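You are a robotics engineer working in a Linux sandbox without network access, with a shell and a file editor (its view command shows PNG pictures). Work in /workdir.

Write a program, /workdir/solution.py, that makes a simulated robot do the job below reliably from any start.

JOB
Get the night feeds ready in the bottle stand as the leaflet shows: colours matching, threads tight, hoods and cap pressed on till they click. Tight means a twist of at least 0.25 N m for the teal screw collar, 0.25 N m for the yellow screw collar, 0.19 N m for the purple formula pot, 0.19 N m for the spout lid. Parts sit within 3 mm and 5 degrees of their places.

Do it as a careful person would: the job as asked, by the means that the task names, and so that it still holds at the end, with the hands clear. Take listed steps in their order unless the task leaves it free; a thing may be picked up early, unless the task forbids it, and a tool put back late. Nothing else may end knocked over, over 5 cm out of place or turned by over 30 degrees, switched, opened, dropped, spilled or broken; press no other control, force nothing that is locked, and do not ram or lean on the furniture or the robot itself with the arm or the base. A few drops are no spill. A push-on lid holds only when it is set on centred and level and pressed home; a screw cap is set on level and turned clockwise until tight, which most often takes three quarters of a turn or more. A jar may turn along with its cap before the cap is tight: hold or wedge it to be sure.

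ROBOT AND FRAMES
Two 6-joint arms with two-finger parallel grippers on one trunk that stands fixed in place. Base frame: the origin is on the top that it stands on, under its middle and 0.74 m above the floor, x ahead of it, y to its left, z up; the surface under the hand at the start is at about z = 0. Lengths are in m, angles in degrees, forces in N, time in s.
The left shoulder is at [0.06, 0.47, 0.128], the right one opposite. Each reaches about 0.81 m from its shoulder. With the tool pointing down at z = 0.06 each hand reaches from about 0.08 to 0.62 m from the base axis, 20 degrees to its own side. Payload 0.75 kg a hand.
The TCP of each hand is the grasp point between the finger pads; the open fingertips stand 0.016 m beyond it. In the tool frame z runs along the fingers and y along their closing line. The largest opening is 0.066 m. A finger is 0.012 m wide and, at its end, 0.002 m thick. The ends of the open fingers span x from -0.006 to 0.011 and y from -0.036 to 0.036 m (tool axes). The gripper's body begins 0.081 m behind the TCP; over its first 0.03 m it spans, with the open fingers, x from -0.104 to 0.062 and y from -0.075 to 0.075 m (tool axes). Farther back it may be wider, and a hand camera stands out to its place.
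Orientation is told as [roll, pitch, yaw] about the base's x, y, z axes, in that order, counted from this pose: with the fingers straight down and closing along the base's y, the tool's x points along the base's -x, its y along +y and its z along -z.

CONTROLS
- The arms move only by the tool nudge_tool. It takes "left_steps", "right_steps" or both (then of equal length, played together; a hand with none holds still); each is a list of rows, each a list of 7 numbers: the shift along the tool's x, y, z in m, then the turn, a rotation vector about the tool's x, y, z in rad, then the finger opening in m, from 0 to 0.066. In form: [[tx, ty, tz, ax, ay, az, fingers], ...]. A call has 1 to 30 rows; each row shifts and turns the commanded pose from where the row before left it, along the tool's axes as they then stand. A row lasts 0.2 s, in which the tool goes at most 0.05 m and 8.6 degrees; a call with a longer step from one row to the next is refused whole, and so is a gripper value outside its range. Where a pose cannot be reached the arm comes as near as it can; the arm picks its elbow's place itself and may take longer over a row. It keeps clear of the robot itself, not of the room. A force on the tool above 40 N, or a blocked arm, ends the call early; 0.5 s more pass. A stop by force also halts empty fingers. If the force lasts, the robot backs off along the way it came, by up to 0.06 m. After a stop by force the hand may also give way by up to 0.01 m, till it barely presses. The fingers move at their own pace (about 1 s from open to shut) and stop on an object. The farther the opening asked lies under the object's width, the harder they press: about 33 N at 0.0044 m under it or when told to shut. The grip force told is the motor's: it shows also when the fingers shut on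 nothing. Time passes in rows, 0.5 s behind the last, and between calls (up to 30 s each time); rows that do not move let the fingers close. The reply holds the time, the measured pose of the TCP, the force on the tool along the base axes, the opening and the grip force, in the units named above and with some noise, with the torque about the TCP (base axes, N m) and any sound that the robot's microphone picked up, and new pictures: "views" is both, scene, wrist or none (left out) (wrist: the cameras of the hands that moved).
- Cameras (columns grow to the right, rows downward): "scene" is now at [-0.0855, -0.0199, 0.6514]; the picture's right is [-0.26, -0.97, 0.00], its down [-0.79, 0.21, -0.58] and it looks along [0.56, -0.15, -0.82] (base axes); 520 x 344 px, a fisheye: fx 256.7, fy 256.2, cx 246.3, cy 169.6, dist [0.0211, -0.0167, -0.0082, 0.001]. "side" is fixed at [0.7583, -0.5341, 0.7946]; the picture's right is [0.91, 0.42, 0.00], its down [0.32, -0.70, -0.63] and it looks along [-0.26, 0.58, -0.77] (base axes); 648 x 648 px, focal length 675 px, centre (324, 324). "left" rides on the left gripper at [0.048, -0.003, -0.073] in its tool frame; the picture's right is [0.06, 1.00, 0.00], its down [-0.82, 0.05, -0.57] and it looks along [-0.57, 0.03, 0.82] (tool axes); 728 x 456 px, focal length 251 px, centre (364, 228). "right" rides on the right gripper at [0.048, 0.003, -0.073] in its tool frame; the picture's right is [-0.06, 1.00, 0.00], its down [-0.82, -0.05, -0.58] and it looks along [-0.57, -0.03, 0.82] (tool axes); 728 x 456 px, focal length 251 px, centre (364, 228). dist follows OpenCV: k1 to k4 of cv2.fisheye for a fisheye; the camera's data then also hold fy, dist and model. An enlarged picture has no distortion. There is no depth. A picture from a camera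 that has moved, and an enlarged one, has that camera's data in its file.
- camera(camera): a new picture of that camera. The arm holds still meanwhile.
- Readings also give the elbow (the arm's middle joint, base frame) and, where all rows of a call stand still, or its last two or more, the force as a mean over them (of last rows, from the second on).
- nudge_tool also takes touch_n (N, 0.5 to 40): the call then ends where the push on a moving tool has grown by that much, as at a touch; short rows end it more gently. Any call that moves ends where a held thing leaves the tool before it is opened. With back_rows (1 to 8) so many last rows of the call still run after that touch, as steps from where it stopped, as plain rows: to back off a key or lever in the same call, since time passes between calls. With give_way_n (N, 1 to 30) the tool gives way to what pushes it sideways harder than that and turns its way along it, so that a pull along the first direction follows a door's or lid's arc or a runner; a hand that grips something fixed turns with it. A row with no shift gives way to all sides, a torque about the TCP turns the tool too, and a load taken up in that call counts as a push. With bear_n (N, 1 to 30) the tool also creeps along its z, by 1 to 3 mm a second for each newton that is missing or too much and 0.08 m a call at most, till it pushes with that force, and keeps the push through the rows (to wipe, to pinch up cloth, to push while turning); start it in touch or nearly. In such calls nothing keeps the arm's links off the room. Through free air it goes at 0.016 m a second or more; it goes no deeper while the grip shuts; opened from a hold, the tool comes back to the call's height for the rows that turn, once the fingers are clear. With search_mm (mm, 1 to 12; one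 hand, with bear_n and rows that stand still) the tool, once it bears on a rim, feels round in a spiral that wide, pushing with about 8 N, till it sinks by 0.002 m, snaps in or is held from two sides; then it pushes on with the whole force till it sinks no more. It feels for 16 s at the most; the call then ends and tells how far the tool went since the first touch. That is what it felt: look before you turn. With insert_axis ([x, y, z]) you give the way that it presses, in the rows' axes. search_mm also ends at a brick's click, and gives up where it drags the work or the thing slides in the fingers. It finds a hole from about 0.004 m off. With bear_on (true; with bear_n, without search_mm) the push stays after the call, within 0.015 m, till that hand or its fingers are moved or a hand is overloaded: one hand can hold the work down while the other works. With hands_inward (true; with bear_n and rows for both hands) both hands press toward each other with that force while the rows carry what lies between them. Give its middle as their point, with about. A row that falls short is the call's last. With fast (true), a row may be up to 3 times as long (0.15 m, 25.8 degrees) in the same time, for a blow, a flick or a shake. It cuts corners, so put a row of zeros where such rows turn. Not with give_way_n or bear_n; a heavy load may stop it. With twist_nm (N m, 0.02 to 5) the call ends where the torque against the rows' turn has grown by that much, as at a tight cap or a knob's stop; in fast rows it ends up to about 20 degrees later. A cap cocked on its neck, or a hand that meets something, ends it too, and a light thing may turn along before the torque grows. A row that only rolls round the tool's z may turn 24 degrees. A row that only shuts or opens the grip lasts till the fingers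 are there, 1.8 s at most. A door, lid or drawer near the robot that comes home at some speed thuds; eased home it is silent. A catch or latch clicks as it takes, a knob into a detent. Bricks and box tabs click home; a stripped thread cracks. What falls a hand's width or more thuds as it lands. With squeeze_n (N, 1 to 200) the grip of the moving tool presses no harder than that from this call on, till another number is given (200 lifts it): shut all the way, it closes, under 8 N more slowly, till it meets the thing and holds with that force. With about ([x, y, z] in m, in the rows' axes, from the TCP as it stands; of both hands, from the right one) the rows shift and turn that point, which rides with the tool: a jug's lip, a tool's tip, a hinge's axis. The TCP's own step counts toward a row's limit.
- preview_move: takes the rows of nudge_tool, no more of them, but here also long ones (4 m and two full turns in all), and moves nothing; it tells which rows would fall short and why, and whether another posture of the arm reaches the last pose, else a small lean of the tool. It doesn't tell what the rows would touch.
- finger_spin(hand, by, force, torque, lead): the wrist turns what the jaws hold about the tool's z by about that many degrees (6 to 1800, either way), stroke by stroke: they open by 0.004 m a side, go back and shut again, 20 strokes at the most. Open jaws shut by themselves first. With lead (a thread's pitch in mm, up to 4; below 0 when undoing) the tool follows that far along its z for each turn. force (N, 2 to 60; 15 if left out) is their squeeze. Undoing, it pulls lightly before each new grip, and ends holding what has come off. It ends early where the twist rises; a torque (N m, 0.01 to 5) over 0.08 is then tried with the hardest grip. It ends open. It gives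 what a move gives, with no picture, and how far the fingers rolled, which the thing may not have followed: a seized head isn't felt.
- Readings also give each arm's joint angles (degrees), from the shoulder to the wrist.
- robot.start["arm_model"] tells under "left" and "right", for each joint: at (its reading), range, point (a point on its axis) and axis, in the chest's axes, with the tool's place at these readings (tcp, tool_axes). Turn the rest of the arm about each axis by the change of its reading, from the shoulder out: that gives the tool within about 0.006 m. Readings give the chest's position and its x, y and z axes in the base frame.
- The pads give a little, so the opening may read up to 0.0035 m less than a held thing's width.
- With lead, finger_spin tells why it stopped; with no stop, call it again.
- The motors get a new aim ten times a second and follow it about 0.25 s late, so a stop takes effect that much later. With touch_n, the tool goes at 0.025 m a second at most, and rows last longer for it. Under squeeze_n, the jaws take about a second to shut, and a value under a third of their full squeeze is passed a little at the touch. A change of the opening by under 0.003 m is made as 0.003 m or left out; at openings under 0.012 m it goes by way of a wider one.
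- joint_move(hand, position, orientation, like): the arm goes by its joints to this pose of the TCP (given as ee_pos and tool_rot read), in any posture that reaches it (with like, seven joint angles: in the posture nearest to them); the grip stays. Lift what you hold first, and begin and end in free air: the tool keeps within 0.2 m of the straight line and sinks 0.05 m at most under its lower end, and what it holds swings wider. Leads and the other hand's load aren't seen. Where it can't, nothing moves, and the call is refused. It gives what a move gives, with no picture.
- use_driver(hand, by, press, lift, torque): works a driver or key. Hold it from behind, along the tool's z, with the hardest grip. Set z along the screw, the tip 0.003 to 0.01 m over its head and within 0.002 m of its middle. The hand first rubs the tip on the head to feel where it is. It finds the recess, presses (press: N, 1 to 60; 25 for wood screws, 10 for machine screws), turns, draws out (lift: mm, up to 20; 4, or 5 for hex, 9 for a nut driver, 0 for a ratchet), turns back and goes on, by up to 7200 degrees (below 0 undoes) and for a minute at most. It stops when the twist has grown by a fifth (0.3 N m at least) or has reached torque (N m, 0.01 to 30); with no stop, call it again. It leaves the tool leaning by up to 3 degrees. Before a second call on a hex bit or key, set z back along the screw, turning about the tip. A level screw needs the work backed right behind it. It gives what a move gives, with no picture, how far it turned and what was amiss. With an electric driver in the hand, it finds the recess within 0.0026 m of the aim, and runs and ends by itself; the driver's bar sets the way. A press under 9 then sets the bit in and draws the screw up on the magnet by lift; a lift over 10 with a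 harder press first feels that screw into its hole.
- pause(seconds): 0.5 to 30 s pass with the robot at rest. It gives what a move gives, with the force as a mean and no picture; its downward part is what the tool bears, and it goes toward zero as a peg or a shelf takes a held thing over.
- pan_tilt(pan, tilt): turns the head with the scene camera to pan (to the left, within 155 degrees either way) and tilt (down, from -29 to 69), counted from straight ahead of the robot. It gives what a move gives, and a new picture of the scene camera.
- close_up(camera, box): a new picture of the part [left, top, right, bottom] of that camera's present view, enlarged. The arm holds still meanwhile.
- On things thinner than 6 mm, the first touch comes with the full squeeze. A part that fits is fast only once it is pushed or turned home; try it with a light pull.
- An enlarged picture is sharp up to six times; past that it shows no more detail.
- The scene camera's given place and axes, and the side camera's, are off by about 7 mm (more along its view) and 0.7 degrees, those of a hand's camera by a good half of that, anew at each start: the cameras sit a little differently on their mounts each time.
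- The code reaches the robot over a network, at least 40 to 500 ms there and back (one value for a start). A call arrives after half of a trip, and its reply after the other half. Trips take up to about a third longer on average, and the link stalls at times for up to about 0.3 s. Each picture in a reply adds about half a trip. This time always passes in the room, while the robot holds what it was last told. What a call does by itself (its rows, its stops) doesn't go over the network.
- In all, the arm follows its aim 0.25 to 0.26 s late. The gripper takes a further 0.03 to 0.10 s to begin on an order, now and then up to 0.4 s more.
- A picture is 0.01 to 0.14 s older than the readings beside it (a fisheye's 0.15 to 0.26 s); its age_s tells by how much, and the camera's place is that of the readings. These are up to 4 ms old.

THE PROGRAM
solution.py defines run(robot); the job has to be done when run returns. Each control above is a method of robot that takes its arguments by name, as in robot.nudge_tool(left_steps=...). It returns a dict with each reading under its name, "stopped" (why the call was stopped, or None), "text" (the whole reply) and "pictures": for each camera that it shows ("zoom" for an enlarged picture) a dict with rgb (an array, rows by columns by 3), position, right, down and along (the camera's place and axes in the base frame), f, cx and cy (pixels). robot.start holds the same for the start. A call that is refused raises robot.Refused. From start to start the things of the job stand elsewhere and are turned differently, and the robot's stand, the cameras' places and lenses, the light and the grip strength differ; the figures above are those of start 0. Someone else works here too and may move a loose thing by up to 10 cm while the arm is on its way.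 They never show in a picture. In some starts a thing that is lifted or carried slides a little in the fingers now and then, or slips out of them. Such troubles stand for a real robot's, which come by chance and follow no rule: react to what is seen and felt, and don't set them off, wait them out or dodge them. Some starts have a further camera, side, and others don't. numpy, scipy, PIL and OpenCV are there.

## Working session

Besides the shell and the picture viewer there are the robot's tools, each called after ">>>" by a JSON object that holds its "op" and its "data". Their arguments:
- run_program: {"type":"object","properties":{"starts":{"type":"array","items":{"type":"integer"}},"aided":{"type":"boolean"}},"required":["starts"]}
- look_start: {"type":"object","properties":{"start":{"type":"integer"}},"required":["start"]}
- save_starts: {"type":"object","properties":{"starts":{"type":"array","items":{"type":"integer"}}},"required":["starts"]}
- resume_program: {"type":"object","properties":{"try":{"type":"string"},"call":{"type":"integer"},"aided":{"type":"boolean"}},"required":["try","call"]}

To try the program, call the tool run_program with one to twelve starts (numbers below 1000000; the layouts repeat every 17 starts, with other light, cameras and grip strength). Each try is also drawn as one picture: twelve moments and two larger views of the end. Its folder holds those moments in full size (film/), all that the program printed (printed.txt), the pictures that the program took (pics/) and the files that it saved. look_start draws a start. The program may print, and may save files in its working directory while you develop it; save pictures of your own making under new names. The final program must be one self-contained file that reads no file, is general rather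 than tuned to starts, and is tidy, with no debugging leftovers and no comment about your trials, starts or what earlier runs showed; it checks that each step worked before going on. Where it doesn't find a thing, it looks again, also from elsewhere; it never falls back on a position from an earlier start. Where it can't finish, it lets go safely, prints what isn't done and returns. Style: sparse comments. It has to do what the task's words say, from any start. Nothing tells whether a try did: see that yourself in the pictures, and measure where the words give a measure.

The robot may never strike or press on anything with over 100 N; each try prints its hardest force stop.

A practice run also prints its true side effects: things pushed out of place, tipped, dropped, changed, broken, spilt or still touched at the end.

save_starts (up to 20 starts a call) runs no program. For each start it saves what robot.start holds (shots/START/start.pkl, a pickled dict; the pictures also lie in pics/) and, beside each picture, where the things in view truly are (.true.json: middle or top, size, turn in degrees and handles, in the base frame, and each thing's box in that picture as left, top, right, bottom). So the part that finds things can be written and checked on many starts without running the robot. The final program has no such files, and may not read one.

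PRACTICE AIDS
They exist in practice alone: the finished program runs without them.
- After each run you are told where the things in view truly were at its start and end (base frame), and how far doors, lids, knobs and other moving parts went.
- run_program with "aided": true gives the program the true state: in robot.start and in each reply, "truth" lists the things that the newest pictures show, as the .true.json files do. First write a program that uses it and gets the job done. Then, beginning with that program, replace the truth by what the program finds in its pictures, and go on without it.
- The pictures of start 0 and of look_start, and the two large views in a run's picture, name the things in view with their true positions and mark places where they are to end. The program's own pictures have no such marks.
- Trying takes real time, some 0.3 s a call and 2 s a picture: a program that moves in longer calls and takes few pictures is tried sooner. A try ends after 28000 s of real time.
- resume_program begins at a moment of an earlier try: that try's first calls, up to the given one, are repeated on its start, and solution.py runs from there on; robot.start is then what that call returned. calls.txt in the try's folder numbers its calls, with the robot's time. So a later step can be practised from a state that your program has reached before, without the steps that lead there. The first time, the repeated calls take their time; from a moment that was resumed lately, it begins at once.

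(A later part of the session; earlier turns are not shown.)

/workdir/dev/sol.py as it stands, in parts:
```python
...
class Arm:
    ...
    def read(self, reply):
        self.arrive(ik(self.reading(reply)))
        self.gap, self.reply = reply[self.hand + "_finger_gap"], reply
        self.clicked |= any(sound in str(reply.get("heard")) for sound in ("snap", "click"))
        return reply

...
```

```bash
cd /workdir && cat src/e_arm.py; cat dev/rec.py dev/m.py dev/dry.py dev/tmp1.py dev/rp.py dev/sum.sh
```

```text
# ---------------------------------------------------------------- the robot

OPEN = 0.066
STIFFNESS = np.array([43, 265, 227, 10.4, 37.1, 10.4])
FRICTION = DEG * np.array([0.28, 0, 0.4, 0.08, 0.1, 0.22])
NOTICED = DEG * np.array([0.03, 0.04, 0.06, 0.1, 0.08, 0.15])
WANDER = np.r_[[0.7 * MM] * 3, [0.15 * DEG] * 3]


class Setback(Exception):
    """A step did not work out; it may when it is tried afresh."""


def hand_spheres(gap):
    """Centres and radii in the tool frame."""
    d = np.array([1.5, 5, 10, 17, 26, 38, 52, 68, 85])
    r = np.minimum(1 + 0.21 * d, 11.5)
    half = np.minimum(5 + 0.35 * d, 29) - r
    rows = [np.c_[2.5 + k * half, side * (gap / MM / 2 + 0.11 * np.minimum(d, 60) + r), 16 - d, r]
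            for side in (-1, 1) for k in (-1, 0, 1)]
    rows += [[x, y, -92, 16] for x in (-8, 8) for y in range(-62, 63, 31)]
    rows += [[x, y, z, 17] for x, z in ((-91, -100), (-72, -112)) for y in (-9, 9)]
    rows += [[53, 0, -82, 13], [32, 0, -92, 12], [-45, 0, -120, 22],
             [-7, 0, -122, 33], [0, 0, -160, 34], [0, 0, -200, 38]]
    return MM * np.vstack(rows)


class Head:
    def __init__(self, robot, world):
        self.robot, self.balance = robot, 1.0
        self.at = world.allot([6 * MM] * 3 + [0.7 * DEG] * 3)
        self.swell = world.allot([0.2], -0.3)
        self.whole = None

    def view(self, x, told):
        error = x[..., self.at]
        return pose(rot(error[..., 3:]) @ told[:3, :3], told[:3, 3] + error[..., :3])

    def zoom(self, point, half_angle):
        if self.whole is None:
            self.whole = Picture(self.robot.pan_tilt(pan=0, tilt=45)["pictures"]["scene"], self)
        whole = self.whole
        ray = unit(apply(inv(whole.told), np.array([point]))[0])
        half = whole.f * half_angle
        centre = whole.centre + whole.f * math.acos(ray[2]) * unit(ray[:2])
        centre = np.clip(centre, half, whole.size - half)
        box = [int(v) for v in np.r_[centre - half, centre + half]]
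        return self.robot.close_up(camera="scene", box=box)["pictures"]["zoom"]

    def survey(self):
        shots = [self.zoom([0.5, y, 0.03], 13 * DEG) for y in (0.04, 0.35, -0.27)]
        if np.isscalar(self.balance):
            self.balance = white_balance([Picture(shot, self) for shot in shots])
        return [Picture(shot, self) for shot in shots]


class Arm:
    """q holds the joint angles as the motors read them; the world's state makes them true."""

    def __init__(self, robot, world, hand):
        self.robot, self.world, self.hand = robot, world, hand
        self.sign = 1 if hand == "left" else -1
        self.shoulder = np.array([0.06, 0.47 * self.sign, 0.128])
        self.at = world.allot(np.r_[DEG * np.array([2, 2, 2, 4, 2, 2]), 0.5, 0.5, 1.0,
                                    [4 * MM] * 3, 0.4 * DEG, 0.4 * DEG, 0,
                                    [0.5 * MM] * 3, [0.3 * DEG] * 3, WANDER])
        world.x[self.at[7]] = 1.0
        self.swell = world.allot([0.2], -0.3)
        self.balance, self.held, self.grasp, self.other = 1.0, None, None, None
        self.q = ik(self.reading(robot.start))
        told = Picture(robot.start["pictures"][hand], self).told
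        self.nominal = self.mount = inv(moved(self.reading(robot.start), self.shoulder)) @ told
        self.aim = fk(self.q - droop(self.q))
        self.opening, self.gap, self.outlooks = OPEN, robot.start[hand + "_finger_gap"], 0
        self.side, self.trim, self.clicked, self.laden = np.zeros(6, int), np.zeros((3, 6)), False, False

    def reading(self, reply):
        R = Rotation.from_euler("xyz", reply[self.hand + "_tool_rot"], degrees=True).as_matrix()
        return pose(R @ R_DOWN, reply[self.hand + "_ee_pos"] - self.shoulder)

    def bend(self, x, q):
        c = x[..., self.at]
        return c[..., :6] + droop(q) * (c[..., 6:9] @ np.eye(6)[[1, 2, 4]])

    def ends(self, x):
        c = x[..., self.at]
        return moved(motion(c[..., 9:15]), self.shoulder), motion(c[..., 15:21] + c[..., 21:27])

    def place(self, x, q=None):
        q = self.q if q is None else q
        base, tip = self.ends(x)
        return base @ fk(q + self.bend(x, q)) @ tip

    def states(self):
        return self.at

    def view(self, x, told):
        return self.place(x) @ self.mount

    def tool(self, q=None):
        return self.place(self.world.x, q)

    def solve(self, T):
        base, tip = self.ends(self.world.x)
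        real = ik(inv(base) @ T @ inv(tip))
        q = real - self.bend(self.world.x, real)
        q = real - self.bend(self.world.x, q)
        return np.where(real[..., 2:3] > ELBOW_BEND + 6 * DEG, q, real)

    def within_reach(self, T, point):
        """The pose T, leant about the point if that is needed to keep the elbow bent."""
        axis = unit(np.cross(along(T, -HAND)[:3, 3] - point, self.shoulder - point))
        leant = pose(rot(np.arange(9)[:, None] * DEG * axis), point) @ moved(T, -point)
        bent = self.solve(leant)[:, 2] > JOINT_LOW[2] - 2 * DEG
        if not bent.any():
            raise Setback(f"the {self.hand} arm does not reach")
        return leant[bent.argmax()]

    def spheres(self, q, gap, laden=False):
        hand = hand_spheres(gap)
        for part, T in self.world.tower(self.held) if laden else []:
            skin = apply(self.held.T @ T, part.shape.skin)
            hand = np.vstack([hand, np.c_[skin, np.zeros(len(skin))]])
        elbow, wrist, axes, _ = chain(q + self.bend(self.world.x, q))
        upper, forearm = elbow - math.tan(ELBOW_BEND) * np.cross(axes[:, 2], elbow), wrist - elbow
        links = [(share * upper, 0.03) for share in (0.45, 0.62, 0.8, 0.97)]
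        links += [(elbow + share * forearm + aside * axes[:, 2], 0.029)
                  for share in (0, 0.13) for aside in (-0.028, 0, 0.028)]
        links += [(elbow + share * forearm, 0.036) for share in (0.28, 0.42, 0.56, 0.7, 0.85)]
        centres, radii = zip(*links)
        return (np.concatenate([apply(self.tool(q), hand[:, :3]), self.shoulder + np.stack(centres, 1)], 1),
                np.r_[hand[:, 3], radii])

    def cover(self, picture):
        centres, radii = self.spheres(self.q[None], self.gap)
        picture.cover_spheres(apply(inv(picture.view(self.world.x)), centres[0]), radii)

    def arrive(self, q):
        self.world.fade(self.at[21:], WANDER, math.exp(-np.abs(q - self.q).sum() / (60 * DEG)))
        self.q = q

    def read(self, reply):
        self.arrive(ik(self.reading(reply)))
        self.gap, self.reply = reply[self.hand + "_finger_gap"], reply
        self.clicked |= any(sound in str(reply.get("heard")) for sound in ("snap", "click"))
        return reply

    def shoot(self, data=None):
        picture = Picture(data or self.robot.camera(camera=self.hand)["pictures"][self.hand], self)
        picture.cover_fingers(self.mount, self.gap)
        self.arrive(ik(moved(picture.told @ inv(self.nominal), -self.shoulder)))
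        self.other.cover(picture)
        return picture

    def look(self):
        picture = self.shoot()
        self.world.observe(picture)
        return picture

    def calibrate(self):
        """Finds the camera's mount and colour cast; True if the fingers showed well enough."""
        data = self.robot.camera(camera=self.hand)["pictures"][self.hand]
        self.balance = self.balance * white_balance([self.shoot(data)])
        self.mount, support = find_mount(self.shoot(data), self.nominal, self.gap)
        self.world.observe(self.shoot(data))
        return support > 0.55

    def rows(self, joints):
        """Rows that take the commanded pose to that of these joint angles."""
        start, change = self.aim, offset(inv(self.aim) @ fk(joints))
        count = math.ceil(max(norm(change[:3]) / 0.045, norm(change[3:]) / (8 * DEG), 1))
        rows = []
        for i in range(1, count + 1):
            aim = start @ motion(change * i / count)
            rows.append(offset(inv(self.aim) @ aim).tolist() + [self.opening])
            self.aim = aim
        return rows

    def send(self, rows, **options):
        """A stop resets the commanded poses, which are then only roughly known."""
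        for i in range(0, len(rows), 30):
            try:
                reply = self.read(self.robot.nudge_tool(**{self.hand + "_steps": rows[i:i + 30]}, **options))
            except self.robot.Refused as refusal:
                self.aim = fk(self.q - droop(self.q))
                raise Setback(f"a move of the {self.hand} arm was refused") from refusal
            if reply["stopped"]:
                for arm in (self, self.other):
                    arm.read(reply)
                    arm.aim = fk(arm.q - 0.6 * droop(arm.q))
                if "left the tool" in reply["stopped"] and self.held:
                    self.lose()
                raise Setback(f"the {self.hand} arm {reply['stopped'].split(';')[0]}")
        return reply

    def lose(self):
        thing, self.held = self.held, None
        self.world.detach(thing, 4 * MM)
        thing.missed = True

    def aim_for(self, q, wrench=None):
        """The command that makes the soft, sticky joints rest at q and push with the wrench."""
        sag = droop(q)
        stick = FRICTION + np.abs(sag) * [0, 0.6, 0, 0.22, 0, 0]
        aim = q - sag + self.side * stick + self.trim[self.side, np.arange(6)]
        return aim if wrench is None else aim + jacobian(q).T @ wrench / STIFFNESS

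    def follow(self, path, speed, rest=2, wrench=None, **options):
        """Moves through joint angles, easing in and out."""
        path = np.vstack([self.q, path])
        miles = mileage(path)
        count = math.ceil(miles[-1] / (0.2 * speed) + 0.5)
        shares = np.arange(1, count + 1) / count
        marks = miles[-1] * (shares - 0.12 * np.sin(2 * math.pi * shares))
        rows, anchor = [], self.q
        for q in np.stack([np.interp(marks, miles, angles) for angles in path.T], 1):
            asked = np.abs(q - anchor) > NOTICED
            self.side = np.where(asked, np.sign(q - anchor), self.side).astype(int)
            anchor = np.where(asked, q, anchor)
            rows += self.rows(self.aim_for(q, wrench))
        return self.send(rows + [[0, 0, 0, 0, 0, 0, self.opening]] * rest, **options)

    def line(self, T):
        start = self.tool()
        count = math.ceil(norm(offset(inv(start) @ T) * [1, 1, 1, 0.2, 0.2, 0.2]) / 0.01 + 0.01)
        return self.solve(blend(start, T, np.arange(1, count + 1) / count))

    def glide(self, T, speed=0.04, **options):
        """Goes straight through free air, and learns from where the joints come to rest."""
        T = self.within_reach(T, T[:3, 3])
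        path, start = self.line(T), self.q
        reply = self.follow(path, speed, **options)
        if norm((self.tool() - T)[:2, 3]) > 12 * MM:
            self.resync()
            raise Setback(f"the {self.hand} arm is off its way")
        miss = np.clip(path[-1] - self.q, -0.4 * DEG, 0.4 * DEG)
        slid = self.side * (self.q - start) > 0.4 * DEG
        self.learn([0.5, 0.5, 0.5, 0.3, 0.2, 0.3] * miss * slid)
        self.trim *= 0.95
        return reply

    def learn(self, change):
        at = self.side, np.arange(6)
        self.trim[at] = np.clip(self.trim[at] + change, -0.6 * DEG, 0.6 * DEG)

    def arc(self, T, point, start, end, pitch=0.0):
        """Joint angles for the pose T as it swings about the upright through the point."""
        angles = np.linspace(start, end, 2 + int(abs(end - start) / (3 * DEG)))[1:]
        turns = pose(rot_about(2, angles), point + UP * pitch * angles[:, None] / math.tau)
        return self.solve(turns @ moved(T, -point))

    def twist(self, point):
        """The torque on the tool about the upright through the point."""
        force, torque = self.reply[self.hand + "_ft_force"], self.reply[self.hand + "_wrist_torque"]
        return torque[2] + np.cross(self.tool()[:3, 3] - point, force)[2]

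    def miss(self, T, point, slack):
        """Shift and turn that take the tool to T, at a point of the base frame, in units of slack."""
        change = T @ inv(self.tool())
        return np.r_[apply(change, point[None])[0] - point, offset(change)[3:]] / slack

    def trim_to(self, T, point, slack):
        """A small correction, which leaves the sticky big joints alone where the wrist can do it."""
        J, miss = jacobian(self.q), self.miss(T, point, slack)
        J[:3] += np.cross(J[3:].T, point - self.tool()[:3, 3]).T
        J, options = J / slack[:, None], []
        for free in itertools.product((0, 1), (0, 1), (0, 1), (1,), (1,), (1,)):
            A = J * free
            step = np.linalg.solve(A.T @ A + np.eye(6) / (4 * DEG) ** 2, A.T @ miss)
            effort = np.where(step * self.side > 0, 0.5, 1.5) @ (np.array(free) * [0.5, 1, 1, 0, 0, 0])
            options.append((((miss - A @ step) ** 2).sum() + effort, step))
        step = min(options, key=lambda option: option[0])[1]
        self.side[step == 0] = 0
        goal = self.q + step
        self.follow([goal], 0.03)
        stuck = (goal - self.q) * step > 0.6 * step ** 2
        self.learn([0.7, 0.7, 0.7, 0.35, 0.35, 0] * np.clip(step, -0.3 * DEG, 0.3 * DEG) * stuck)

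    def resync(self):
        """A joint move to where the arm is: it resets the commanded pose, which drifts with use."""
        T = fk(self.q - droop(self.q))
        rpy = Rotation.from_matrix(T[:3, :3] @ R_DOWN).as_euler("xyz", degrees=True)
        try:
            self.read(self.robot.joint_move(
                hand=self.hand, position=(T[:3, 3] + self.shoulder).tolist(), orientation=rpy.tolist(),
                like=np.insert(self.q * MIRROR[self.hand] / DEG, 2, 0).tolist()))
        except self.robot.Refused:
            return
        self.aim, self.side = T, np.zeros(6, int)

    def grip(self, opening, **options):
        self.opening = opening
        return self.send([[0, 0, 0, 0, 0, 0, opening]], **options)

    def posture(self, x, y, z, azimuth, tilt):
        """Joint angles for a pose given for the left arm and mirrored for the right."""
        T = pose(lean(self.sign * azimuth * DEG, tilt * DEG), (x, self.sign * y, z))
        return ik(moved(T, -self.shoulder))
import pickle, time, cv2, io, base64, zlib, traceback
np.set_printoptions(precision=1, suppress=True, linewidth=200, formatter={'float':lambda v:f'{v:.1f}'})
STATE=None
class Rec:
    def __init__(s, robot):
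        s.r=robot; s.start=robot.start; s.Refused=robot.Refused; s.log=[]; s.n=0; s.states={}; s.truth=[]; s.t=0; s.est={}
        s.log.append((0,'start',{},s.strip(robot.start),0))
    def strip(s,r):
        d=dict(r); d['pictures']={c:{k:(v if k!='rgb' else cv2.imencode('.png',v)[1]) for k,v in p.items()} for c,p in r.get('pictures',{}).items()}
        return d
    def __getattr__(s,name):
        f=getattr(s.r,name)
        def g(**kw):
            t=time.time(); s.n+=1
            try: r=f(**kw)
            except s.r.Refused as e:
                s.n-=1; s.log.append((s.n,name,kw,{'refused':str(e)},time.time()-t)); raise
            s.log.append((s.n,name,kw,s.strip(r),time.time()-t)); s.t=r.get('time_s',s.t)
            if r.get('pictures'): s.truth=r.get('truth') or []
            extra=[l for l in r['text'].split('\n') if not l.startswith(('time_s','left_','right_','left joints','right joints','chest','head pan','taken','stops so far'))]
            if name!='close_up' and (extra or r['stopped']): note('   TEXT',r['stopped'],extra)
            return r
        return g
    def save(s):
        pickle.dump(s.log,open('log.pkl','wb')); pickle.dump(s.states,open('states.pkl','wb')); pickle.dump(s.est,open('est.pkl','wb'))
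        open('notes.txt','w').write('\n'.join(NOTES)+'\n')
NOTES=[]; REC=None
def note(*a): NOTES.append(f'{REC.n:4d} {REC.t:6.1f} '+' '.join(str(x) for x in a))
class Pk(pickle.Pickler):
    def persistent_id(s,o):
        if o is REC: return ('rec',)
        if isinstance(o,type) and o.__name__ in globals() and o is globals()[o.__name__] and not o.__module__.startswith(('numpy','scipy')): return ('g',o.__name__)
        if isinstance(o,Shape): return ('shape',[k for k,v in SHAPES.items() if v is o][0])
        if isinstance(o,np.ndarray) and o.size>100000: return ('none',)
class Un(pickle.Unpickler):
    def persistent_load(s,p): return {'rec':lambda:REC,'g':lambda:globals()[p[1]],'shape':lambda:SHAPES[p[1]],'none':lambda:None}[p[0]]()
def dumps(o): b=io.BytesIO(); Pk(b).dump(o); return zlib.compress(b.getvalue())
def loads(b): return Un(io.BytesIO(zlib.decompress(b))).load()
def snap(label,o): REC.states[label]=(REC.n,dumps(o)); note('SNAP',label)
Arm.outlooks=2; Arm.laden=False; Thing.turned=0.
def restore():
    n,b=pickle.loads(base64.b64decode(STATE)); REC.n=n; o=loads(b); HH[:]=[x for x in (list(o) if isinstance(o,tuple) else [o,getattr(o,'H',None),getattr(o,'hands',None)]) if isinstance(x,Hands)][:1]; return o
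TRUE={'teal bottle':'teal feeding bottle','yellow bottle':'yellow feeding bottle','blue vent':'vent tube','cream teat':'silicone teat','pink base pot':'pink formula pot','purple top pot':'purple formula pot','teal collar':'teal screw collar','yellow collar':'yellow screw collar','teal hood':'teal bottle hood','yellow hood':'yellow bottle hood','white lid':'spout lid','orange cap':'spout cap'}
def true_of(world,t):
    T=world.where(t); m=T[:3,:3]@t.shape.middle+T[:3,3]
    c=[x for x in REC.truth if x['name']==TRUE.get(t.name)]
    return (m,min(c,key=lambda x:norm(np.array(x['centre'])-m))) if c else (m,None)
def report(world,things):
    out=[]
    for t in things:
        if t is None or t.T is None: continue
        m,x=true_of(world,t); s=getattr(t,'sighting',None)
        out.append(f"{t.name.split()[-1]}{'' if t.seen else ' UNSEEN'} s{s.support if s else 0:.2f}/{s.edges if s else 0} t{tilt_of(world.where(t))/DEG:.1f}"+(f" true{[round(v*1000) for v in x['centre']]} err{(m-x['centre'])/MM} T{x['tilt']} y{x['yaw']:.0f}" if x else f" {m/MM}"))
    return ' | '.join(out)
FOCUS=[]; HH=[]
def instrument():
    init=Hands.__init__
    def init2(s,*a): init(s,*a); HH[:]=[s]
    Hands.__init__=init2
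    look,glide,grip,plan=Arm.look,Arm.glide,Arm.grip,Hands.plan
    def look2(s,*a,**k):
        s.H=HH[0] if HH else None; before=dumps(s); r=look(s,*a,**k); REC.est[REC.n]=before
        note('  look',report(s.world,FOCUS),'MISSED' if any(t.missed for t in s.world.things) else '',*[t.name for t in s.world.things if t.missed]); return r
    def glide2(s,T,*a,**k):
        d=norm((T-s.tool())[:3,3]); r=glide(s,T,*a,**k); note('  glide',round(d/MM,1),'left',(T-s.tool())[:3,3]/MM,'f',np.array(r.get(s.hand+'_mean force',r[s.hand+'_ft_force']))); return r
    def grip2(s,o,**k):
        r=grip(s,o,**k); note('  grip',o,k,s.gap,r[s.hand+'_gripper_force']); return r
    def plan2(s,thing,goal,*a,**k):
        r=plan(s,thing,goal,*a,**k); FOCUS[:]=[thing]+([goal] if isinstance(goal,Thing) else [])
        note('PLAN',thing.name,r[1].hand,round(r[2].angle/DEG),f'w{r[2].width/MM:.0f}','flip' if r[2].T[2,0]>1e-6 else '','stop' if r[5] is not goal else '',np.round(r[0])); return r
    screw,follow,seat=Hands.screw,Arm.follow,Hands.seat
    def screw2(s,cap,jar,*a,**k):
        FOCUS[:]=[cap,jar]; r=s.planner.pairing(jar,s.world.where(jar),cap,s.world.where(cap))
        note('SCREW',cap.name,np.round(r[0]),[(x[0].hand,round(x[1].angle/DEG),round(x[2]/DEG)) for x in r[1:3] if x],round(r[3]/DEG)); return screw(s,cap,jar,*a,**k)
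    def follow2(s,*a,**k):
        T=s.tool(); r=follow(s,*a,**k)
        if 'twist_nm' in k or k.get('wrench') is not None:
            note('  stroke',round(offset(s.tool()@inv(T))[5]/DEG),'off',(s.tool()-T)[:3,3]/MM,'f',np.array(r.get(s.hand+'_mean force',r[s.hand+'_ft_force'])),r['left_wrist_torque'][2],r['right_wrist_torque'][2],s.gap)
        return r
    def seat2(s,thing,*a,**k):
        s.__dict__.pop('sitting',0)
        try: return seat(s,thing,*a,**k)
        finally:
            if hasattr(s,'sitting'): note('SITS',thing.name,s.sitting[:3,3]/MM,round(tilt_of(s.sitting)/DEG,1))
    Hands.screw,Arm.follow,Hands.seat=screw2,follow2,seat2
    watch=Hands.watch
    def watch2(s,thing):
        before=dumps((s,thing)); watch(s,thing); REC.est[REC.n]=before; note('  watch',report(s.world,FOCUS),'MISSED' if any(t.missed for t in s.world.things) else '',*[t.name for t in s.world.things if t.missed])
    Hands.watch=watch2
    trim=Arm.trim_to; press=Hands.press
    def press2(s,cap): FOCUS[:]=[cap,cap.root()]; note('PRESS',cap.name); return press(s,cap)
    Hands.press=press2
    def trim2(s,T,point,slack):
        a=s.miss(T,point,slack)*slack; c=apply(inv(s.tool()),point[None]); r=trim(s,T,point,slack); b=s.miss(T,apply(s.tool(),c)[0],slack)*slack
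        note('  trim',a[:3]/MM,a[3:]/DEG,'->',b[:3]/MM,b[3:]/DEG,s.side); return r
    Arm.trim_to=trim2
    Arm.look,Arm.glide,Arm.grip,Hands.plan=look2,glide2,grip2,plan2
def run(robot):
    global REC
    REC=Rec(robot); instrument()
    try: main(REC)
    except Exception: note(traceback.format_exc()); print(traceback.format_exc()[-600:])
    finally: REC.save()
def main(robot):
    do,recover=Job.do,Job.recover; skip=[bool(STATE)]
    def do2(s,*step):
        snap(f"{step[0]}-{step[1].replace(' ','')}-{s.failures[step]}",s)
        try: do(s,*step)
        except Setback as e: note('SETBACK',step,e); raise
    def rec2(s,w):
        if skip and skip.pop(): return
        snap(f'rec{REC.n}',s); recover(s,w)
        note('RECOVERED astray',[t.name for t in s.world.astray()],'seats',[(t.name,t.seat.name) for t in s.world.known() if t.seat and not t.fast]); note('   ',report(s.world,[t for t in w if t.T is not None]))
    Job.do,Job.recover=do2,rec2
    if STATE:
        job=restore(); job.failures={s:job.failures.get(s,0) for s in STEPS}; job.hands.head.whole=None
        for t in job.world.things: t.below,t.touch,t.rest,t.home=SEATS.get(t.kind,(None,0,0,0))
        if FIRST: FIRST(job)
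    else: job=Job(robot)
    job.work(); job.report()
FIRST=None
import sys,json,time,pickle
from sol import *
from logs import KIND
class FakeRobot:
    def __init__(s): s.start=pickle.load(open('/workdir/shots/0/start.pkl','rb'))
T=[0]
def dry_arm():
    def follow(s,path,speed,rest=2,**k):
        path=np.vstack([s.q,path]); s.q=path[-1]; T[0]+=mileage(path)[-1]/speed+1; 
        if leeway(path).min()<-6*DEG: print('   LIMIT',(path[leeway(path).argmin()]/DEG).round())
        if not s.held: s.gap=s.opening
        if k.get('wrench') is not None and k['wrench'][2]<-15: s.clicked=True
        return {'stopped':None}
    def look(s):
        for t in s.world.things: t.seen=True
    Arm.follow=follow; Arm.look=look; Arm.read=lambda s,r:r
    def grip(s,o,**k): s.opening=s.gap=o
    Arm.grip=grip
    def close_on(s,arm,thing,force): arm.gap=arm.grasp.width; arm.opening=0
    Hands.close_on=close_on; Hands.survey=lambda s:None; Hands.watch=lambda s,t:None; Arm.resync=lambda s:None
    def twist(s,p):
        low=[t for t in s.world.things if t.kind in TIGHT and t.holder and not t.fast and t.T[2,3]<t.home+.1*MM]
        return (-1 if s.held else 1)*bool(low)
    Arm.twist=twist
def setup(n,dirs=None):
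    job=Job(FakeRobot()); world,H=job.world,job.hands; tr=json.load(open(f'/workdir/shots/{n}/pics/000_scene.true.json'))['things']; D={}
    for a in H.arms: a.q=a.posture(*HOME); a.outlooks=2
    def add(k,c,T):
        t=[t for t in world.things if (t.kind,t.colour)==(k,c) and t.T is None][0]; world.put(t,T,np.zeros((6,6))); D.setdefault(k,[]).append(t); D[c+' '+k]=t
    for t in tr:
        c=np.array(t['centre'])
        if t['name']=='bottle stand':
            a=np.radians(t['yaw']); u=np.array([np.cos(a),np.sin(a),0])
            for k,col in ((-1,'teal'),(0,'pink'),(1,'yellow')): add('ring',col,pose(p=(c+k*.085*u)*[1,1,0]+UP*STAND_FLOOR))
        elif t['name'] in KIND:
            k,col=KIND[t['name']]; k={'pink':'base pot','purple':'top pot'}.get(k,k)
            R=np.eye(3) if t['tilt']<5 else rot_about(2,(t['yaw'] if dirs is None else dirs)*DEG)@rot_about(1,t['tilt']*DEG)
            add(k,col,pose(R,c-R@SHAPES[k].middle))
    pink=world.where(D['pink base pot'])[:2,3]; best=None
    for t,nom in [(x,(-39,80)) for x in D['teat']]+[(D['teal bottle'],(-117,0))]:
        v=(world.where(t)[:2,3]-pink)/MM; a=np.arctan2(v[1],v[0])-np.arctan2(nom[1],nom[0]); a=(a+np.pi)%math.tau-np.pi; e=abs(norm(v)-norm(np.array(nom)))
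        if abs(a)<.2 and (best is None or e<best[0]): best=(e,a)
    D['tray']=pose(rot_about(2,best[1]),np.r_[pink,0])
    for y in (80,160): add('peg','grey',pose(p=apply(D['tray'],np.array([[39,y,4]])*MM)[0]))
    return job,H,D
def verbose():
    pick,screw,press=Hands.pick,Hands.screw,Hands.press; plan=Hands.plan; last=[0]
    def p(s,thing,place): last[0]=plan(s,thing,place); return last[0]
    def pk(s,arm,thing,g,spin):
        r=last[0]; print(f"{thing.name.split()[-1]}:{r[1].hand[0]}{r[2].angle/DEG:.0f}w{r[2].width/MM:.0f}{'F' if r[2].T[2,0]>1e-6 else ''}({r[0]:.0f})",end=' ',flush=True); pick(s,arm,thing,g,spin)
    def sc(s,cap,jar,tw):
        r=s.planner.pairing(jar,s.world.where(jar),cap,s.world.where(cap)); print('[',*[f'{x[0].hand[0]}{x[1].angle/DEG:.0f}' for x in r[1:3] if x],round(r[3]/DEG),f'({r[0]:.0f})]',end=' '); screw(s,cap,jar,tw)
    Hands.plan,Hands.pick,Hands.screw=p,pk,sc
if __name__=='__main__':
    dry_arm(); verbose()
    for n in map(int,sys.argv[1:]):
        job,H,D=setup(n); T[0]=0; print('\n==',n); t0=time.time(); job.work(); job.report(); print('time',round(T[0]),round(time.time()-t0))
from rp import *
log,st=load(sys.argv[1]); job=loads(st['rec0'][1]); w=job.world; H=job.hands
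zs=[n for n in sorted(log) if log[n][1]=='close_up'][:3]
def dat(n): d=dict(log[n][3]['pictures']['zoom']); d['rgb']=cv2.imdecode(d['rgb'],1); return d
H.head.balance=white_balance([Picture(dat(n),H.head) for n in zs]); ps=[pic(log,n,H) for n in zs]
cand=World.candidates
def c2(s,p,t,f):
    r=list(cand(s,p,t,f))
    if t.kind=='teat' and r: print(ps.index(p),f,[(round(float(a),2),(b[:3,3]/MM).round(),round(tilt_of(b)/DEG)) for a,b,_ in r if b[1,3]<0 and a>.4])
    return r
World.candidates=c2
w.find(ps); p=ps[2]; u=p.project(apply(inv(p.view(w.x)),np.array([[.48,-.2,.02]])))[0].astype(int)
grid([cv2.resize(im[max(u[1]-110,0):u[1]+110,max(u[0]-160,0):u[0]+160],None,fx=2,fy=2) for im in (overlay(p,w,1),(p.likeness('cream')[...,None]*np.ones(3)*255).astype(np.uint8))],2,'m.png')
print(p.hsv[u[1]-60:u[1]+60,u[0]:u[0]+120].shape)
import sys,pickle,time,solrec as S
from solrec import *
from t1 import overlay
from plot import grid
class R: truth=[]; n=0; t=0
S.REC=R
def load(run):
    return {l[0]:l for l in pickle.load(open(f'/workdir/runs/{run}/log.pkl','rb')) if 'refused' not in l[3]},pickle.load(open(f'/workdir/runs/{run}/states.pkl','rb'))
def pic(log,n,H):
    r=log[n][3]; (c,d),=r['pictures'].items(); d=dict(d); d['rgb']=cv2.imdecode(d['rgb'],1); R.truth=R.truth+(r.get('truth') or [])
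    for a in H.arms:
        for m in range(n,0,-1):
            if 'left_ee_pos' in log[m][3]: a.read(log[m][3]); break
    return Picture(d,H.head) if c=='zoom' else [a for a in H.arms if a.hand==c][0].shoot(d)
if __name__=='__main__':
    run,label=sys.argv[1:3]; log,st=load(run); n,b=st[label]; job=loads(b); w=job.world
    calls=[int(x) for x in sys.argv[3:] if x.isdigit()] or [m for m in sorted(log) if m>n and log[m][1]=='close_up'][:3]
    for a in job.hands.arms:
        if a.held: t=a.held; a.held=None; w.detach(t,2*MM); print('dropped',t.name)
    for t in w.things:
        if t.name.replace(' ','') in sys.argv: t.missed=True
    ps=[pic(log,m,job.hands) for m in calls]; before=w.astray(); print(calls,[t.name for t in before])
    t0=time.time(); w.find(ps); print('took',round(time.time()-t0,1),'astray',[t.name for t in w.astray()])
    for t in w.known():
        if t in before or t.missed: print(report(w,[t]),getattr(t,'score',0),t.seat and t.seat.name)
    grid([cv2.resize(overlay(p,w,1),None,fx=.6,fy=.6) for p in ps],2,'m.png')
#!/bin/bash
# short digest of runs: sum.sh 026
for d in /workdir/runs/$1*; do echo "== $(basename $d)"; grep -h "SETBACK\|RECOVERED\|SITS\|TEXT\|PLAN\|SCREW\|Error" $d/notes.txt | sed -E 's/^ *([0-9]+) +[0-9.]+ +/\1 /; s/  +/ /g; s/ seats .*//; s/TEXT None \[.heard: (.*).\]/<\1>/; s/^([0-9]+) PLAN [a-z]+ ([a-z ]+) (l|r)[a-z]+ /\1:\2 \3/; s/^[0-9]+ SITS [a-z ]+/=/; s/^[0-9]+ SCREW [a-z ]+/SCREW /; s/[(]'"'"'(l|r)[a-z]+'"'"', /\1/g; s/\.0$//' | cut -c1-150 | paste -sd'|' ; done
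```

```bash
cd /workdir/dev && cat tmp2.py; cat ed.py; cat stop.py; cat x.py; ls ../runs | tail -20; cat ../src/f_plan.py
```

```text
import sys,glob,pickle,os,solrec as S
from solrec import *
class R: truth=[]; n=0; t=0
S.REC=R
def old(self,thing,near,wt):
    spots = np.mgrid[0.36:0.441:0.02, -0.3:0.301:0.02, 0:1].reshape(3, -1).T
    disc = np.mgrid[-0.05:0.051:0.005, -0.05:0.051:0.005, 0:1].reshape(3, -1).T
    disc = disc[norm(disc) < (thing.shape.bound if thing.kind == "vent" else thing.shape.radius) + 8 * MM]
    bare = self.world.bare(spots[:, None] + disc).mean(1)
    others = np.array([self.world.where(t)[:3, 3] for t in self.world.known() if t.root() is not thing])
    room = np.minimum(cdist(spots[:, :2], others[:, :2]).min(1), 0.13)
    i=np.argmin(5 * norm(spots - near) - wt * bare - 10 * room+10*(room<.06)*(wt>2)); return f"({spots[i,0]*100:.0f},{spots[i,1]*100:.0f}) {bare[i]:.2f} {room[i]*100:.0f}"
for d in sorted(glob.glob('/workdir/runs/03[012]_*')):
    job=loads(pickle.load(open(d+'/states.pkl','rb'))['teal-vent-0'][1]); pot=job.jars['pink']
    print(d[-2:],' | '.join(old(job.hands,pot,BENCH+[0,s,0],2)+' > '+old(job.hands,pot,BENCH+[0,s,0],12) for s in (0,-.2,.2)))
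import re
def sub(f,a,b,n=1):
    s=open('/workdir/src/'+f).read(); assert s.count(a)==n,(f,a,s.count(a)); open('/workdir/src/'+f,'w').write(s.replace(a,b))
def between(f,a,b,new):
    s=open('/workdir/src/'+f).read(); assert s.count(a)==1,(a,s.count(a)); i=s.index(a); j=s.index(b,i) if b else len(s); open('/workdir/src/'+f,'w').write(s[:i]+new+s[j:])
def upto(n,attempts=5):
    global ATTEMPTS
    STEPS[n:]=[]; ATTEMPTS=attempts
def FIRST(job):
    upto(3,1); Job.recover=lambda s,w:None
029_start34
029_start35
029_start39
029_start43
030_start39
030_start44
030_start48
030_start49
031_start53
031_start54
031_start55
031_start57
032_start58
032_start59
032_start62
032_start63
032_start64
032_start67
033_start59
034_start59


# ---------------------------------------------------------------- planning

FINGERTIP = MM * np.array([2.5, 0, 16])
BACK_OFF = 0.06
SPIN_STEP = 4 * DEG
SPINS = np.arange(90) * SPIN_STEP

# For each kind: how low the fingertips reach on it (mm), its width there (mm), the least and greatest
# angle between the fingers and its axis, and for tight places a smaller play of the open fingers (mm).
HOLDS = {
    "bottle": [(89, 40, 0, 80), (58, 54, 20, 80), (36, 54, 50, 130)],
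    "vent": [(74, 23, 0, 80), (67.5, 42, 90, 130), (28, 7.6, 55, 75), (38, 7.6, 80, 130)],
    "teat": [(4.5, 30.8, 0, 75), (-2, 42, 80, 130)],
    "collar": [(3, 55.4, 0, 70), (1, 55.4, 80, 180)],
    "hood": [(18, 56, 0, 70), (14, 56, 80, 180)],
    "base pot": [(25.5, 54, 0, 70), (25.5, 54, 40, 60, 8)],
    "top pot": [(34, 54, 0, 70), (18, 54, 50, 70)],
    "lid": [(11.3, 54, 0, 70), (31.5, 20.8, 0, 50), (8, 54, 80, 180)],
    "cap": [(5, 28, 0, 70), (3, 28, 80, 180)],
}


class Grasp:
    """T is the tool's pose in the frame of the thing."""

    def __init__(self, low, width, angle, flipped, play=20):
        self.width, self.angle = width, angle
        self.opening = min(width + play * MM, 2.7 * width, OPEN)
        self.least = max(width - 8.5 * MM, width / 2)
        R, s = lean(0, angle) @ rot_about(2, math.pi * flipped), math.sin(angle)
        self.T = pose(R, np.array([8 * MM * s, 0, low + 4.7 * MM * s]) - R @ FINGERTIP)
        self.merit = -abs(angle / DEG - 35) / 15 - 2 * flipped - (width > 0.05) - (play < 20)


class Poke(Grasp):
    """Shut fingers whose lower tip is at this height on the thing's axis."""

    def __init__(self, height, angle):
        super().__init__(0, 0, angle, 0)
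        self.T, self.opening = moved(self.T, UP * height - apply(self.T, FINGER_OUTLINE[2:3])[0]), 0.0


class Planner:
    def __init__(self, world, arms):
        self.world, self.arms = world, arms
        self.whim, self.dice = 0.0, np.random.default_rng(0)

    def grasps(self, thing):
        """Holds on the thing or on what is screwed to it, where nothing wider is in the way.
        The camera has to see a bottle's bands, which do not show from above."""
        tower, found = self.world.tower(thing), []
        for part, T in tower:
            if part is thing or part.fast and part.kind in ("collar", "top pot", "lid"):
                for low, width, least, most, *play in HOLDS[part.kind]:
                    low, width = low * MM + T[2, 3], width * MM
                    if all(2 * other.shape.radius_at(low + up * MM - U[2, 3]) < width + MM
                           for other, U in tower if other is not part for up in range(0, 26, 2)):
                        angles = [a for a in range(least, most + 1, 5) if a <= 80 or a % 10 == 0]
                        found += [Grasp(low, width, a * DEG, flipped, *play) for a in angles for flipped in (0, 1)
                                  if not (flipped and a < 70 and thing.kind == "bottle")]
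        return found

    def clearance(self, arm, q, gap, but=(), close=(), laden=False, alone=False):
        """For each row of q the distance from everything, up to 4 cm. Things named close may be
        grazed. Room is left for the leaflet on its easel and for clutter beyond the trays."""
        centres, radii = arm.spheres(q, gap, laden)
        x, y, z = np.moveaxis(centres, -1, 0)
        things = [(thing, self.world.where(thing)) for thing in self.world.known()]
        middle = np.mean([T[1, 3] for thing, T in things if thing.kind == "ring"] or [0.0])
        front = np.maximum(0.86 * (x - 0.293 - 0.11 * np.abs(y) + 0.6 * z), z - 0.27)
        leaflet = np.hypot(np.maximum(front, 0), np.maximum(np.abs(y - 0.025) - 0.285, 0))
        clutter = np.maximum(z - 0.065, 0.47 - np.abs(y - middle))
        floor = z - np.where(radii < 4 * MM, TRAY_FLOOR - 4 * MM, 6 * MM)
        room = np.minimum(np.min([leaflet, clutter, floor], 0) - radii, 0.04)
        for thing, T in things:
            if thing not in but and thing.root().holder is not arm:
                points = apply(inv(T), centres)
                near = norm(points - thing.shape.middle) < thing.shape.bound + radii + 0.04
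                distance = thing.shape.distance(points[near]) - radii[np.nonzero(near)[1]]
                room[near] = np.minimum(room[near], distance + 8 * MM * (thing in close))
        if alone:
            return room.min(1)
        return np.minimum(room.min(1), self.apart((centres, radii), arm.other, arm.other.q, arm.other.gap) - 5 * MM)

    def apart(self, spheres, arm, q, gap):
        """For each pose of the spheres their distance from an arm."""
        (centres, radii), (theirs, sizes) = spheres, arm.spheres(q[None], gap)
        distance = np.full(centres.shape[:2], 0.1)
        near = norm(centres - theirs[0].mean(0)) < 0.45
        distance[near] = (cdist(centres[near], theirs[0]) - sizes).min(1) - radii[np.nonzero(near)[1]]
        return distance.min(1)

    def table(self, arm, thing, T, grasps, rise):
        """How good each grasp is at each spin, for the thing at T and raised; -inf where unfit.
        After a setback some whim is added, so that the next attempt differs."""
        tower, close = [part for part, _ in self.world.tower(thing)], self.world.column(T)
        merit = np.full((len(grasps), len(SPINS)), -np.inf)
        for row, grasp in zip(merit, grasps):
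            tools = spun(T, SPINS) @ grasp.T
            q = arm.solve(np.stack([tools, along(tools, -BACK_OFF / 2), along(tools, -BACK_OFF)]
                                   + [moved(tools, UP * rise * share) for share in (0.5, 1) if rise]))
            slack = leeway(q).min(0)
            fit = np.nonzero((slack > 0) & (np.abs(q - q[0]).max((0, 2)) < 60 * DEG))[0]
            if len(fit):
                room = self.clearance(arm, q[:, fit].reshape(-1, 6), grasp.opening, tower, close, alone=True)
                room = room.reshape(len(q), -1).min(0) / MM
                ease = (np.minimum(slack[fit] / DEG, 16) / 3 - np.abs(q[0, fit, 3:]).sum(1) / (90 * DEG)
                        - 8 * np.abs(tools[fit, 2, 1]))
                row[fit] = np.where(room > 1, 4 * np.log(np.clip(room, 1, 14)) + ease, -np.inf)
        whims = self.dice.normal(size=(len(grasps), 1)) + np.cos(3 * SPINS + self.dice.uniform(0, math.tau))
        return merit + self.whim * whims

    def pairing(self, jar, jar_pose, cap, cap_pose):
        """The best way for one hand to hold the jar while the other swings the cap round: a merit,
        arm, grasp and spin for either hand, and the angle of the swing."""
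        holds = [Grasp(low * MM, 54 * MM, angle * DEG, 0) for angle in (50, 60, 70, 80)
                 for low in ((58, 36) if jar.kind == "bottle" else (22,))]
        low, width, _, _ = HOLDS[cap.kind][0]
        turns = [Grasp(low * MM, width * MM, angle * DEG, 0) for angle in range(20, 51, 5)]
        best = (-np.inf, None, None, 0)
        for holder, turner in (self.arms, self.arms[::-1]):
            holding, turning = self.table(holder, jar, jar_pose, holds, 0), self.table(turner, cap, cap_pose, turns, 0)
            hands = [turner.spheres(turner.solve(spun(cap_pose, SPINS[row > 0]) @ grasp.T), OPEN)
                     for grasp, row in zip(turns, turning)]
            for i, j in zip(*np.unravel_index(np.argsort(-holding, None)[:44:2], holding.shape)):
                if holding[i, j] < 5:
                    break
                q = holder.solve(spun(jar_pose, SPINS[j]) @ holds[i].T)
                for grasp, row, hand in zip(turns, turning.copy(), hands):
                    row[row > 0] = np.minimum(row[row > 0], self.apart(hand, holder, q, OPEN) / MM - 6)
                    worst = row
                    for steps in range(1, 31):
                        worst = np.minimum(worst, np.roll(row, steps))
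                        merit = min(worst.max(), 12) + 0.5 * holding[i, j] + 6 * math.log(steps) + grasp.merit
                        if worst.max() > 4 and steps > 7 and merit > best[0]:
                            best = (merit, (holder, holds[i], SPINS[j]), (turner, grasp, SPINS[worst.argmax()]),
                                    steps * SPIN_STEP)
        return best

    def stretch(self, a, b, level):
        """Joint angles from a to b; with level, the tool takes the shortest turn."""
        shares = np.linspace(0, 1, 2 + int(mileage(np.array([a, b]))[-1] / 0.015))
        if not level:
            return a + shares[:, None] * (b - a)
        A, B = [pose(rot_about(2, -q[0])) @ fk(q) for q in (a, b)]
        return ik(pose(rot_about(2, a[0] + shares * (b[0] - a[0]))) @ blend(A, B, shares))

    def route(self, arm, goal, gap, margin):
        """A clear path to these joint angles, or None. Pots and loose towers stay upright on it."""
        thing, ends = arm.held, np.array([arm.q, goal])
        laden = thing is not None
        upright = laden and ("pot" in thing.kind or len(self.world.tower(thing)) > 1)
        most_tilt = tilt_of(arm.tool(ends) @ thing.T).max() + 10 * DEG if upright else None
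        end_room = np.minimum(self.clearance(arm, ends, gap, laden=laden), margin) - 2 * MM
        end_slack = min(leeway(ends).min(), 0) - 6 * DEG

        def fits(q):
            tools = arm.tool(q)
            far = norm(tools[:, None, :3, 3] - arm.tool(ends)[:, :3, 3])
            needed = np.minimum((end_room + 7 * margin * far).min(1), margin)
            good = (leeway(q) > end_slack) & (self.clearance(arm, q, gap, laden=laden) > needed)
            return good & (tilt_of(tools @ thing.T) < most_tilt) if upright else good

        def link(a, b):
            for level in (True, False):
                path = self.stretch(a, b, level)
                if np.abs(np.diff(path, axis=0)).max() < 14 * DEG and fits(path).all():
                    return path
            return None

        def detours(q):
            T, waist = fk(q), rot_about(2, q[0])
            shifts = [waist @ [-back, aside, up] for up in (0.03, 0.07, 0.13, 0.2) for back in (0, 0.06, 0.14)
                      for aside in (0, -0.08, 0.08)]
            shifts += [-back * T[:3, 2] + UP * up for back in (0.04, 0.09) for up in (0, 0.05)]
            turned = [pose(rot_about(2, turn) @ T[:3, :3], T[:3, 3]) for turn in (0, -0.7, 0.7)]
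            q = ik(np.array([moved(V, shift) for V in turned for shift in shifts]))
            return q[(leeway(q) > 0) & fits(q)]

        direct = link(*ends)
        if direct is not None:
            return direct
        nodes = np.vstack([ends, detours(arm.q), detours(goal)])
        tips, links = fk(nodes)[:, :3, 3], {}
        cost = np.maximum(cdist(tips, tips), 0.2 * cdist(nodes, nodes, "chebyshev")) + 0.04
        while len(links) < 700:
            total, before = dijkstra(cost, indices=0, return_predecessors=True)
            if total[1] == np.inf:
                break
            legs = [(before[1], 1)]
            while legs[0][0]:
                legs.insert(0, (before[legs[0][0]], legs[0][0]))
            for i, j in legs:
                if (i, j) not in links:
                    links[i, j] = link(nodes[i], nodes[j])
                cost[i, j] = np.inf if links[i, j] is None else 0.7 * cost[i, j]
            if all(links[leg] is not None for leg in legs):
                return np.vstack([links[leg] for leg in legs])
        return None
```

```bash
cd /workdir/dev && python - <<'P'
s=open('tmp2.py').read()
s=s.replace("- wt * bare","- (2*bare+(wt>2)*15*np.minimum(bare,.92))")
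open('tmp2.py','w').write(s)
P
python tmp2.py
```

```text
39 (40,2) 0.99 13 > (40,2) 0.99 13 | (38,-4) 0.96 13 > (38,-4) 0.96 13 | (36,18) 1.00 12 > (36,18) 1.00 12
44 (38,2) 0.98 13 > (38,2) 0.98 13 | (36,-18) 0.86 11 > (38,-6) 0.92 13 | (36,16) 1.00 13 > (36,16) 1.00 13
48 (38,2) 0.95 13 > (38,2) 0.95 13 | (38,-20) 0.66 13 > (38,0) 0.92 13 | (36,12) 1.00 13 > (36,12) 1.00 13
49 (40,2) 0.96 13 > (40,2) 0.96 13 | (38,-20) 0.69 12 > (40,0) 0.93 13 | (36,18) 1.00 13 > (36,18) 1.00 13
53 (38,2) 1.00 13 > (38,2) 1.00 13 | (38,-24) 0.78 13 > (38,2) 1.00 13 | (36,16) 1.00 13 > (36,16) 1.00 13
54 (38,2) 0.99 13 > (38,2) 0.99 13 | (38,-24) 0.76 12 > (36,-4) 0.95 13 | (36,16) 1.00 13 > (36,16) 1.00 13
55 (40,2) 0.97 13 > (40,2) 0.97 13 | (40,-12) 0.82 13 > (40,-4) 0.92 13 | (36,16) 1.00 13 > (36,16) 1.00 13
57 (38,0) 0.94 13 > (38,0) 0.94 13 | (38,-12) 0.81 13 > (38,-2) 0.92 13 | (36,14) 0.99 13 > (36,14) 0.99 13
58 (36,2) 0.99 13 > (36,2) 0.99 13 | (36,-6) 0.96 12 > (36,-6) 0.96 12 | (36,14) 1.00 13 > (36,14) 1.00 13
59 (40,2) 0.97 13 > (40,2) 0.97 13 | (36,-18) 0.86 13 > (40,-2) 0.93 12 | (36,16) 1.00 13 > (36,16) 1.00 13
62 (38,2) 0.98 13 > (38,2) 0.98 13 | (38,-18) 0.79 13 > (38,-6) 0.93 13 | (36,16) 1.00 13 > (36,16) 1.00 13
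63 (38,2) 0.99 13 > (38,2) 0.99 13 | (36,-8) 0.89 13 > (36,-6) 0.92 13 | (36,14) 1.00 13 > (36,14) 1.00 13
64 (38,2) 0.99 13 > (38,2) 0.99 13 | (36,-26) 0.77 13 > (36,-4) 0.96 12 | (36,16) 1.00 13 > (36,16) 1.00 13
67 (38,2) 0.95 13 > (38,2) 0.95 13 | (38,-18) 0.81 13 > (38,-2) 0.92 13 | (38,18) 1.00 13 > (38,18) 1.00 13
```

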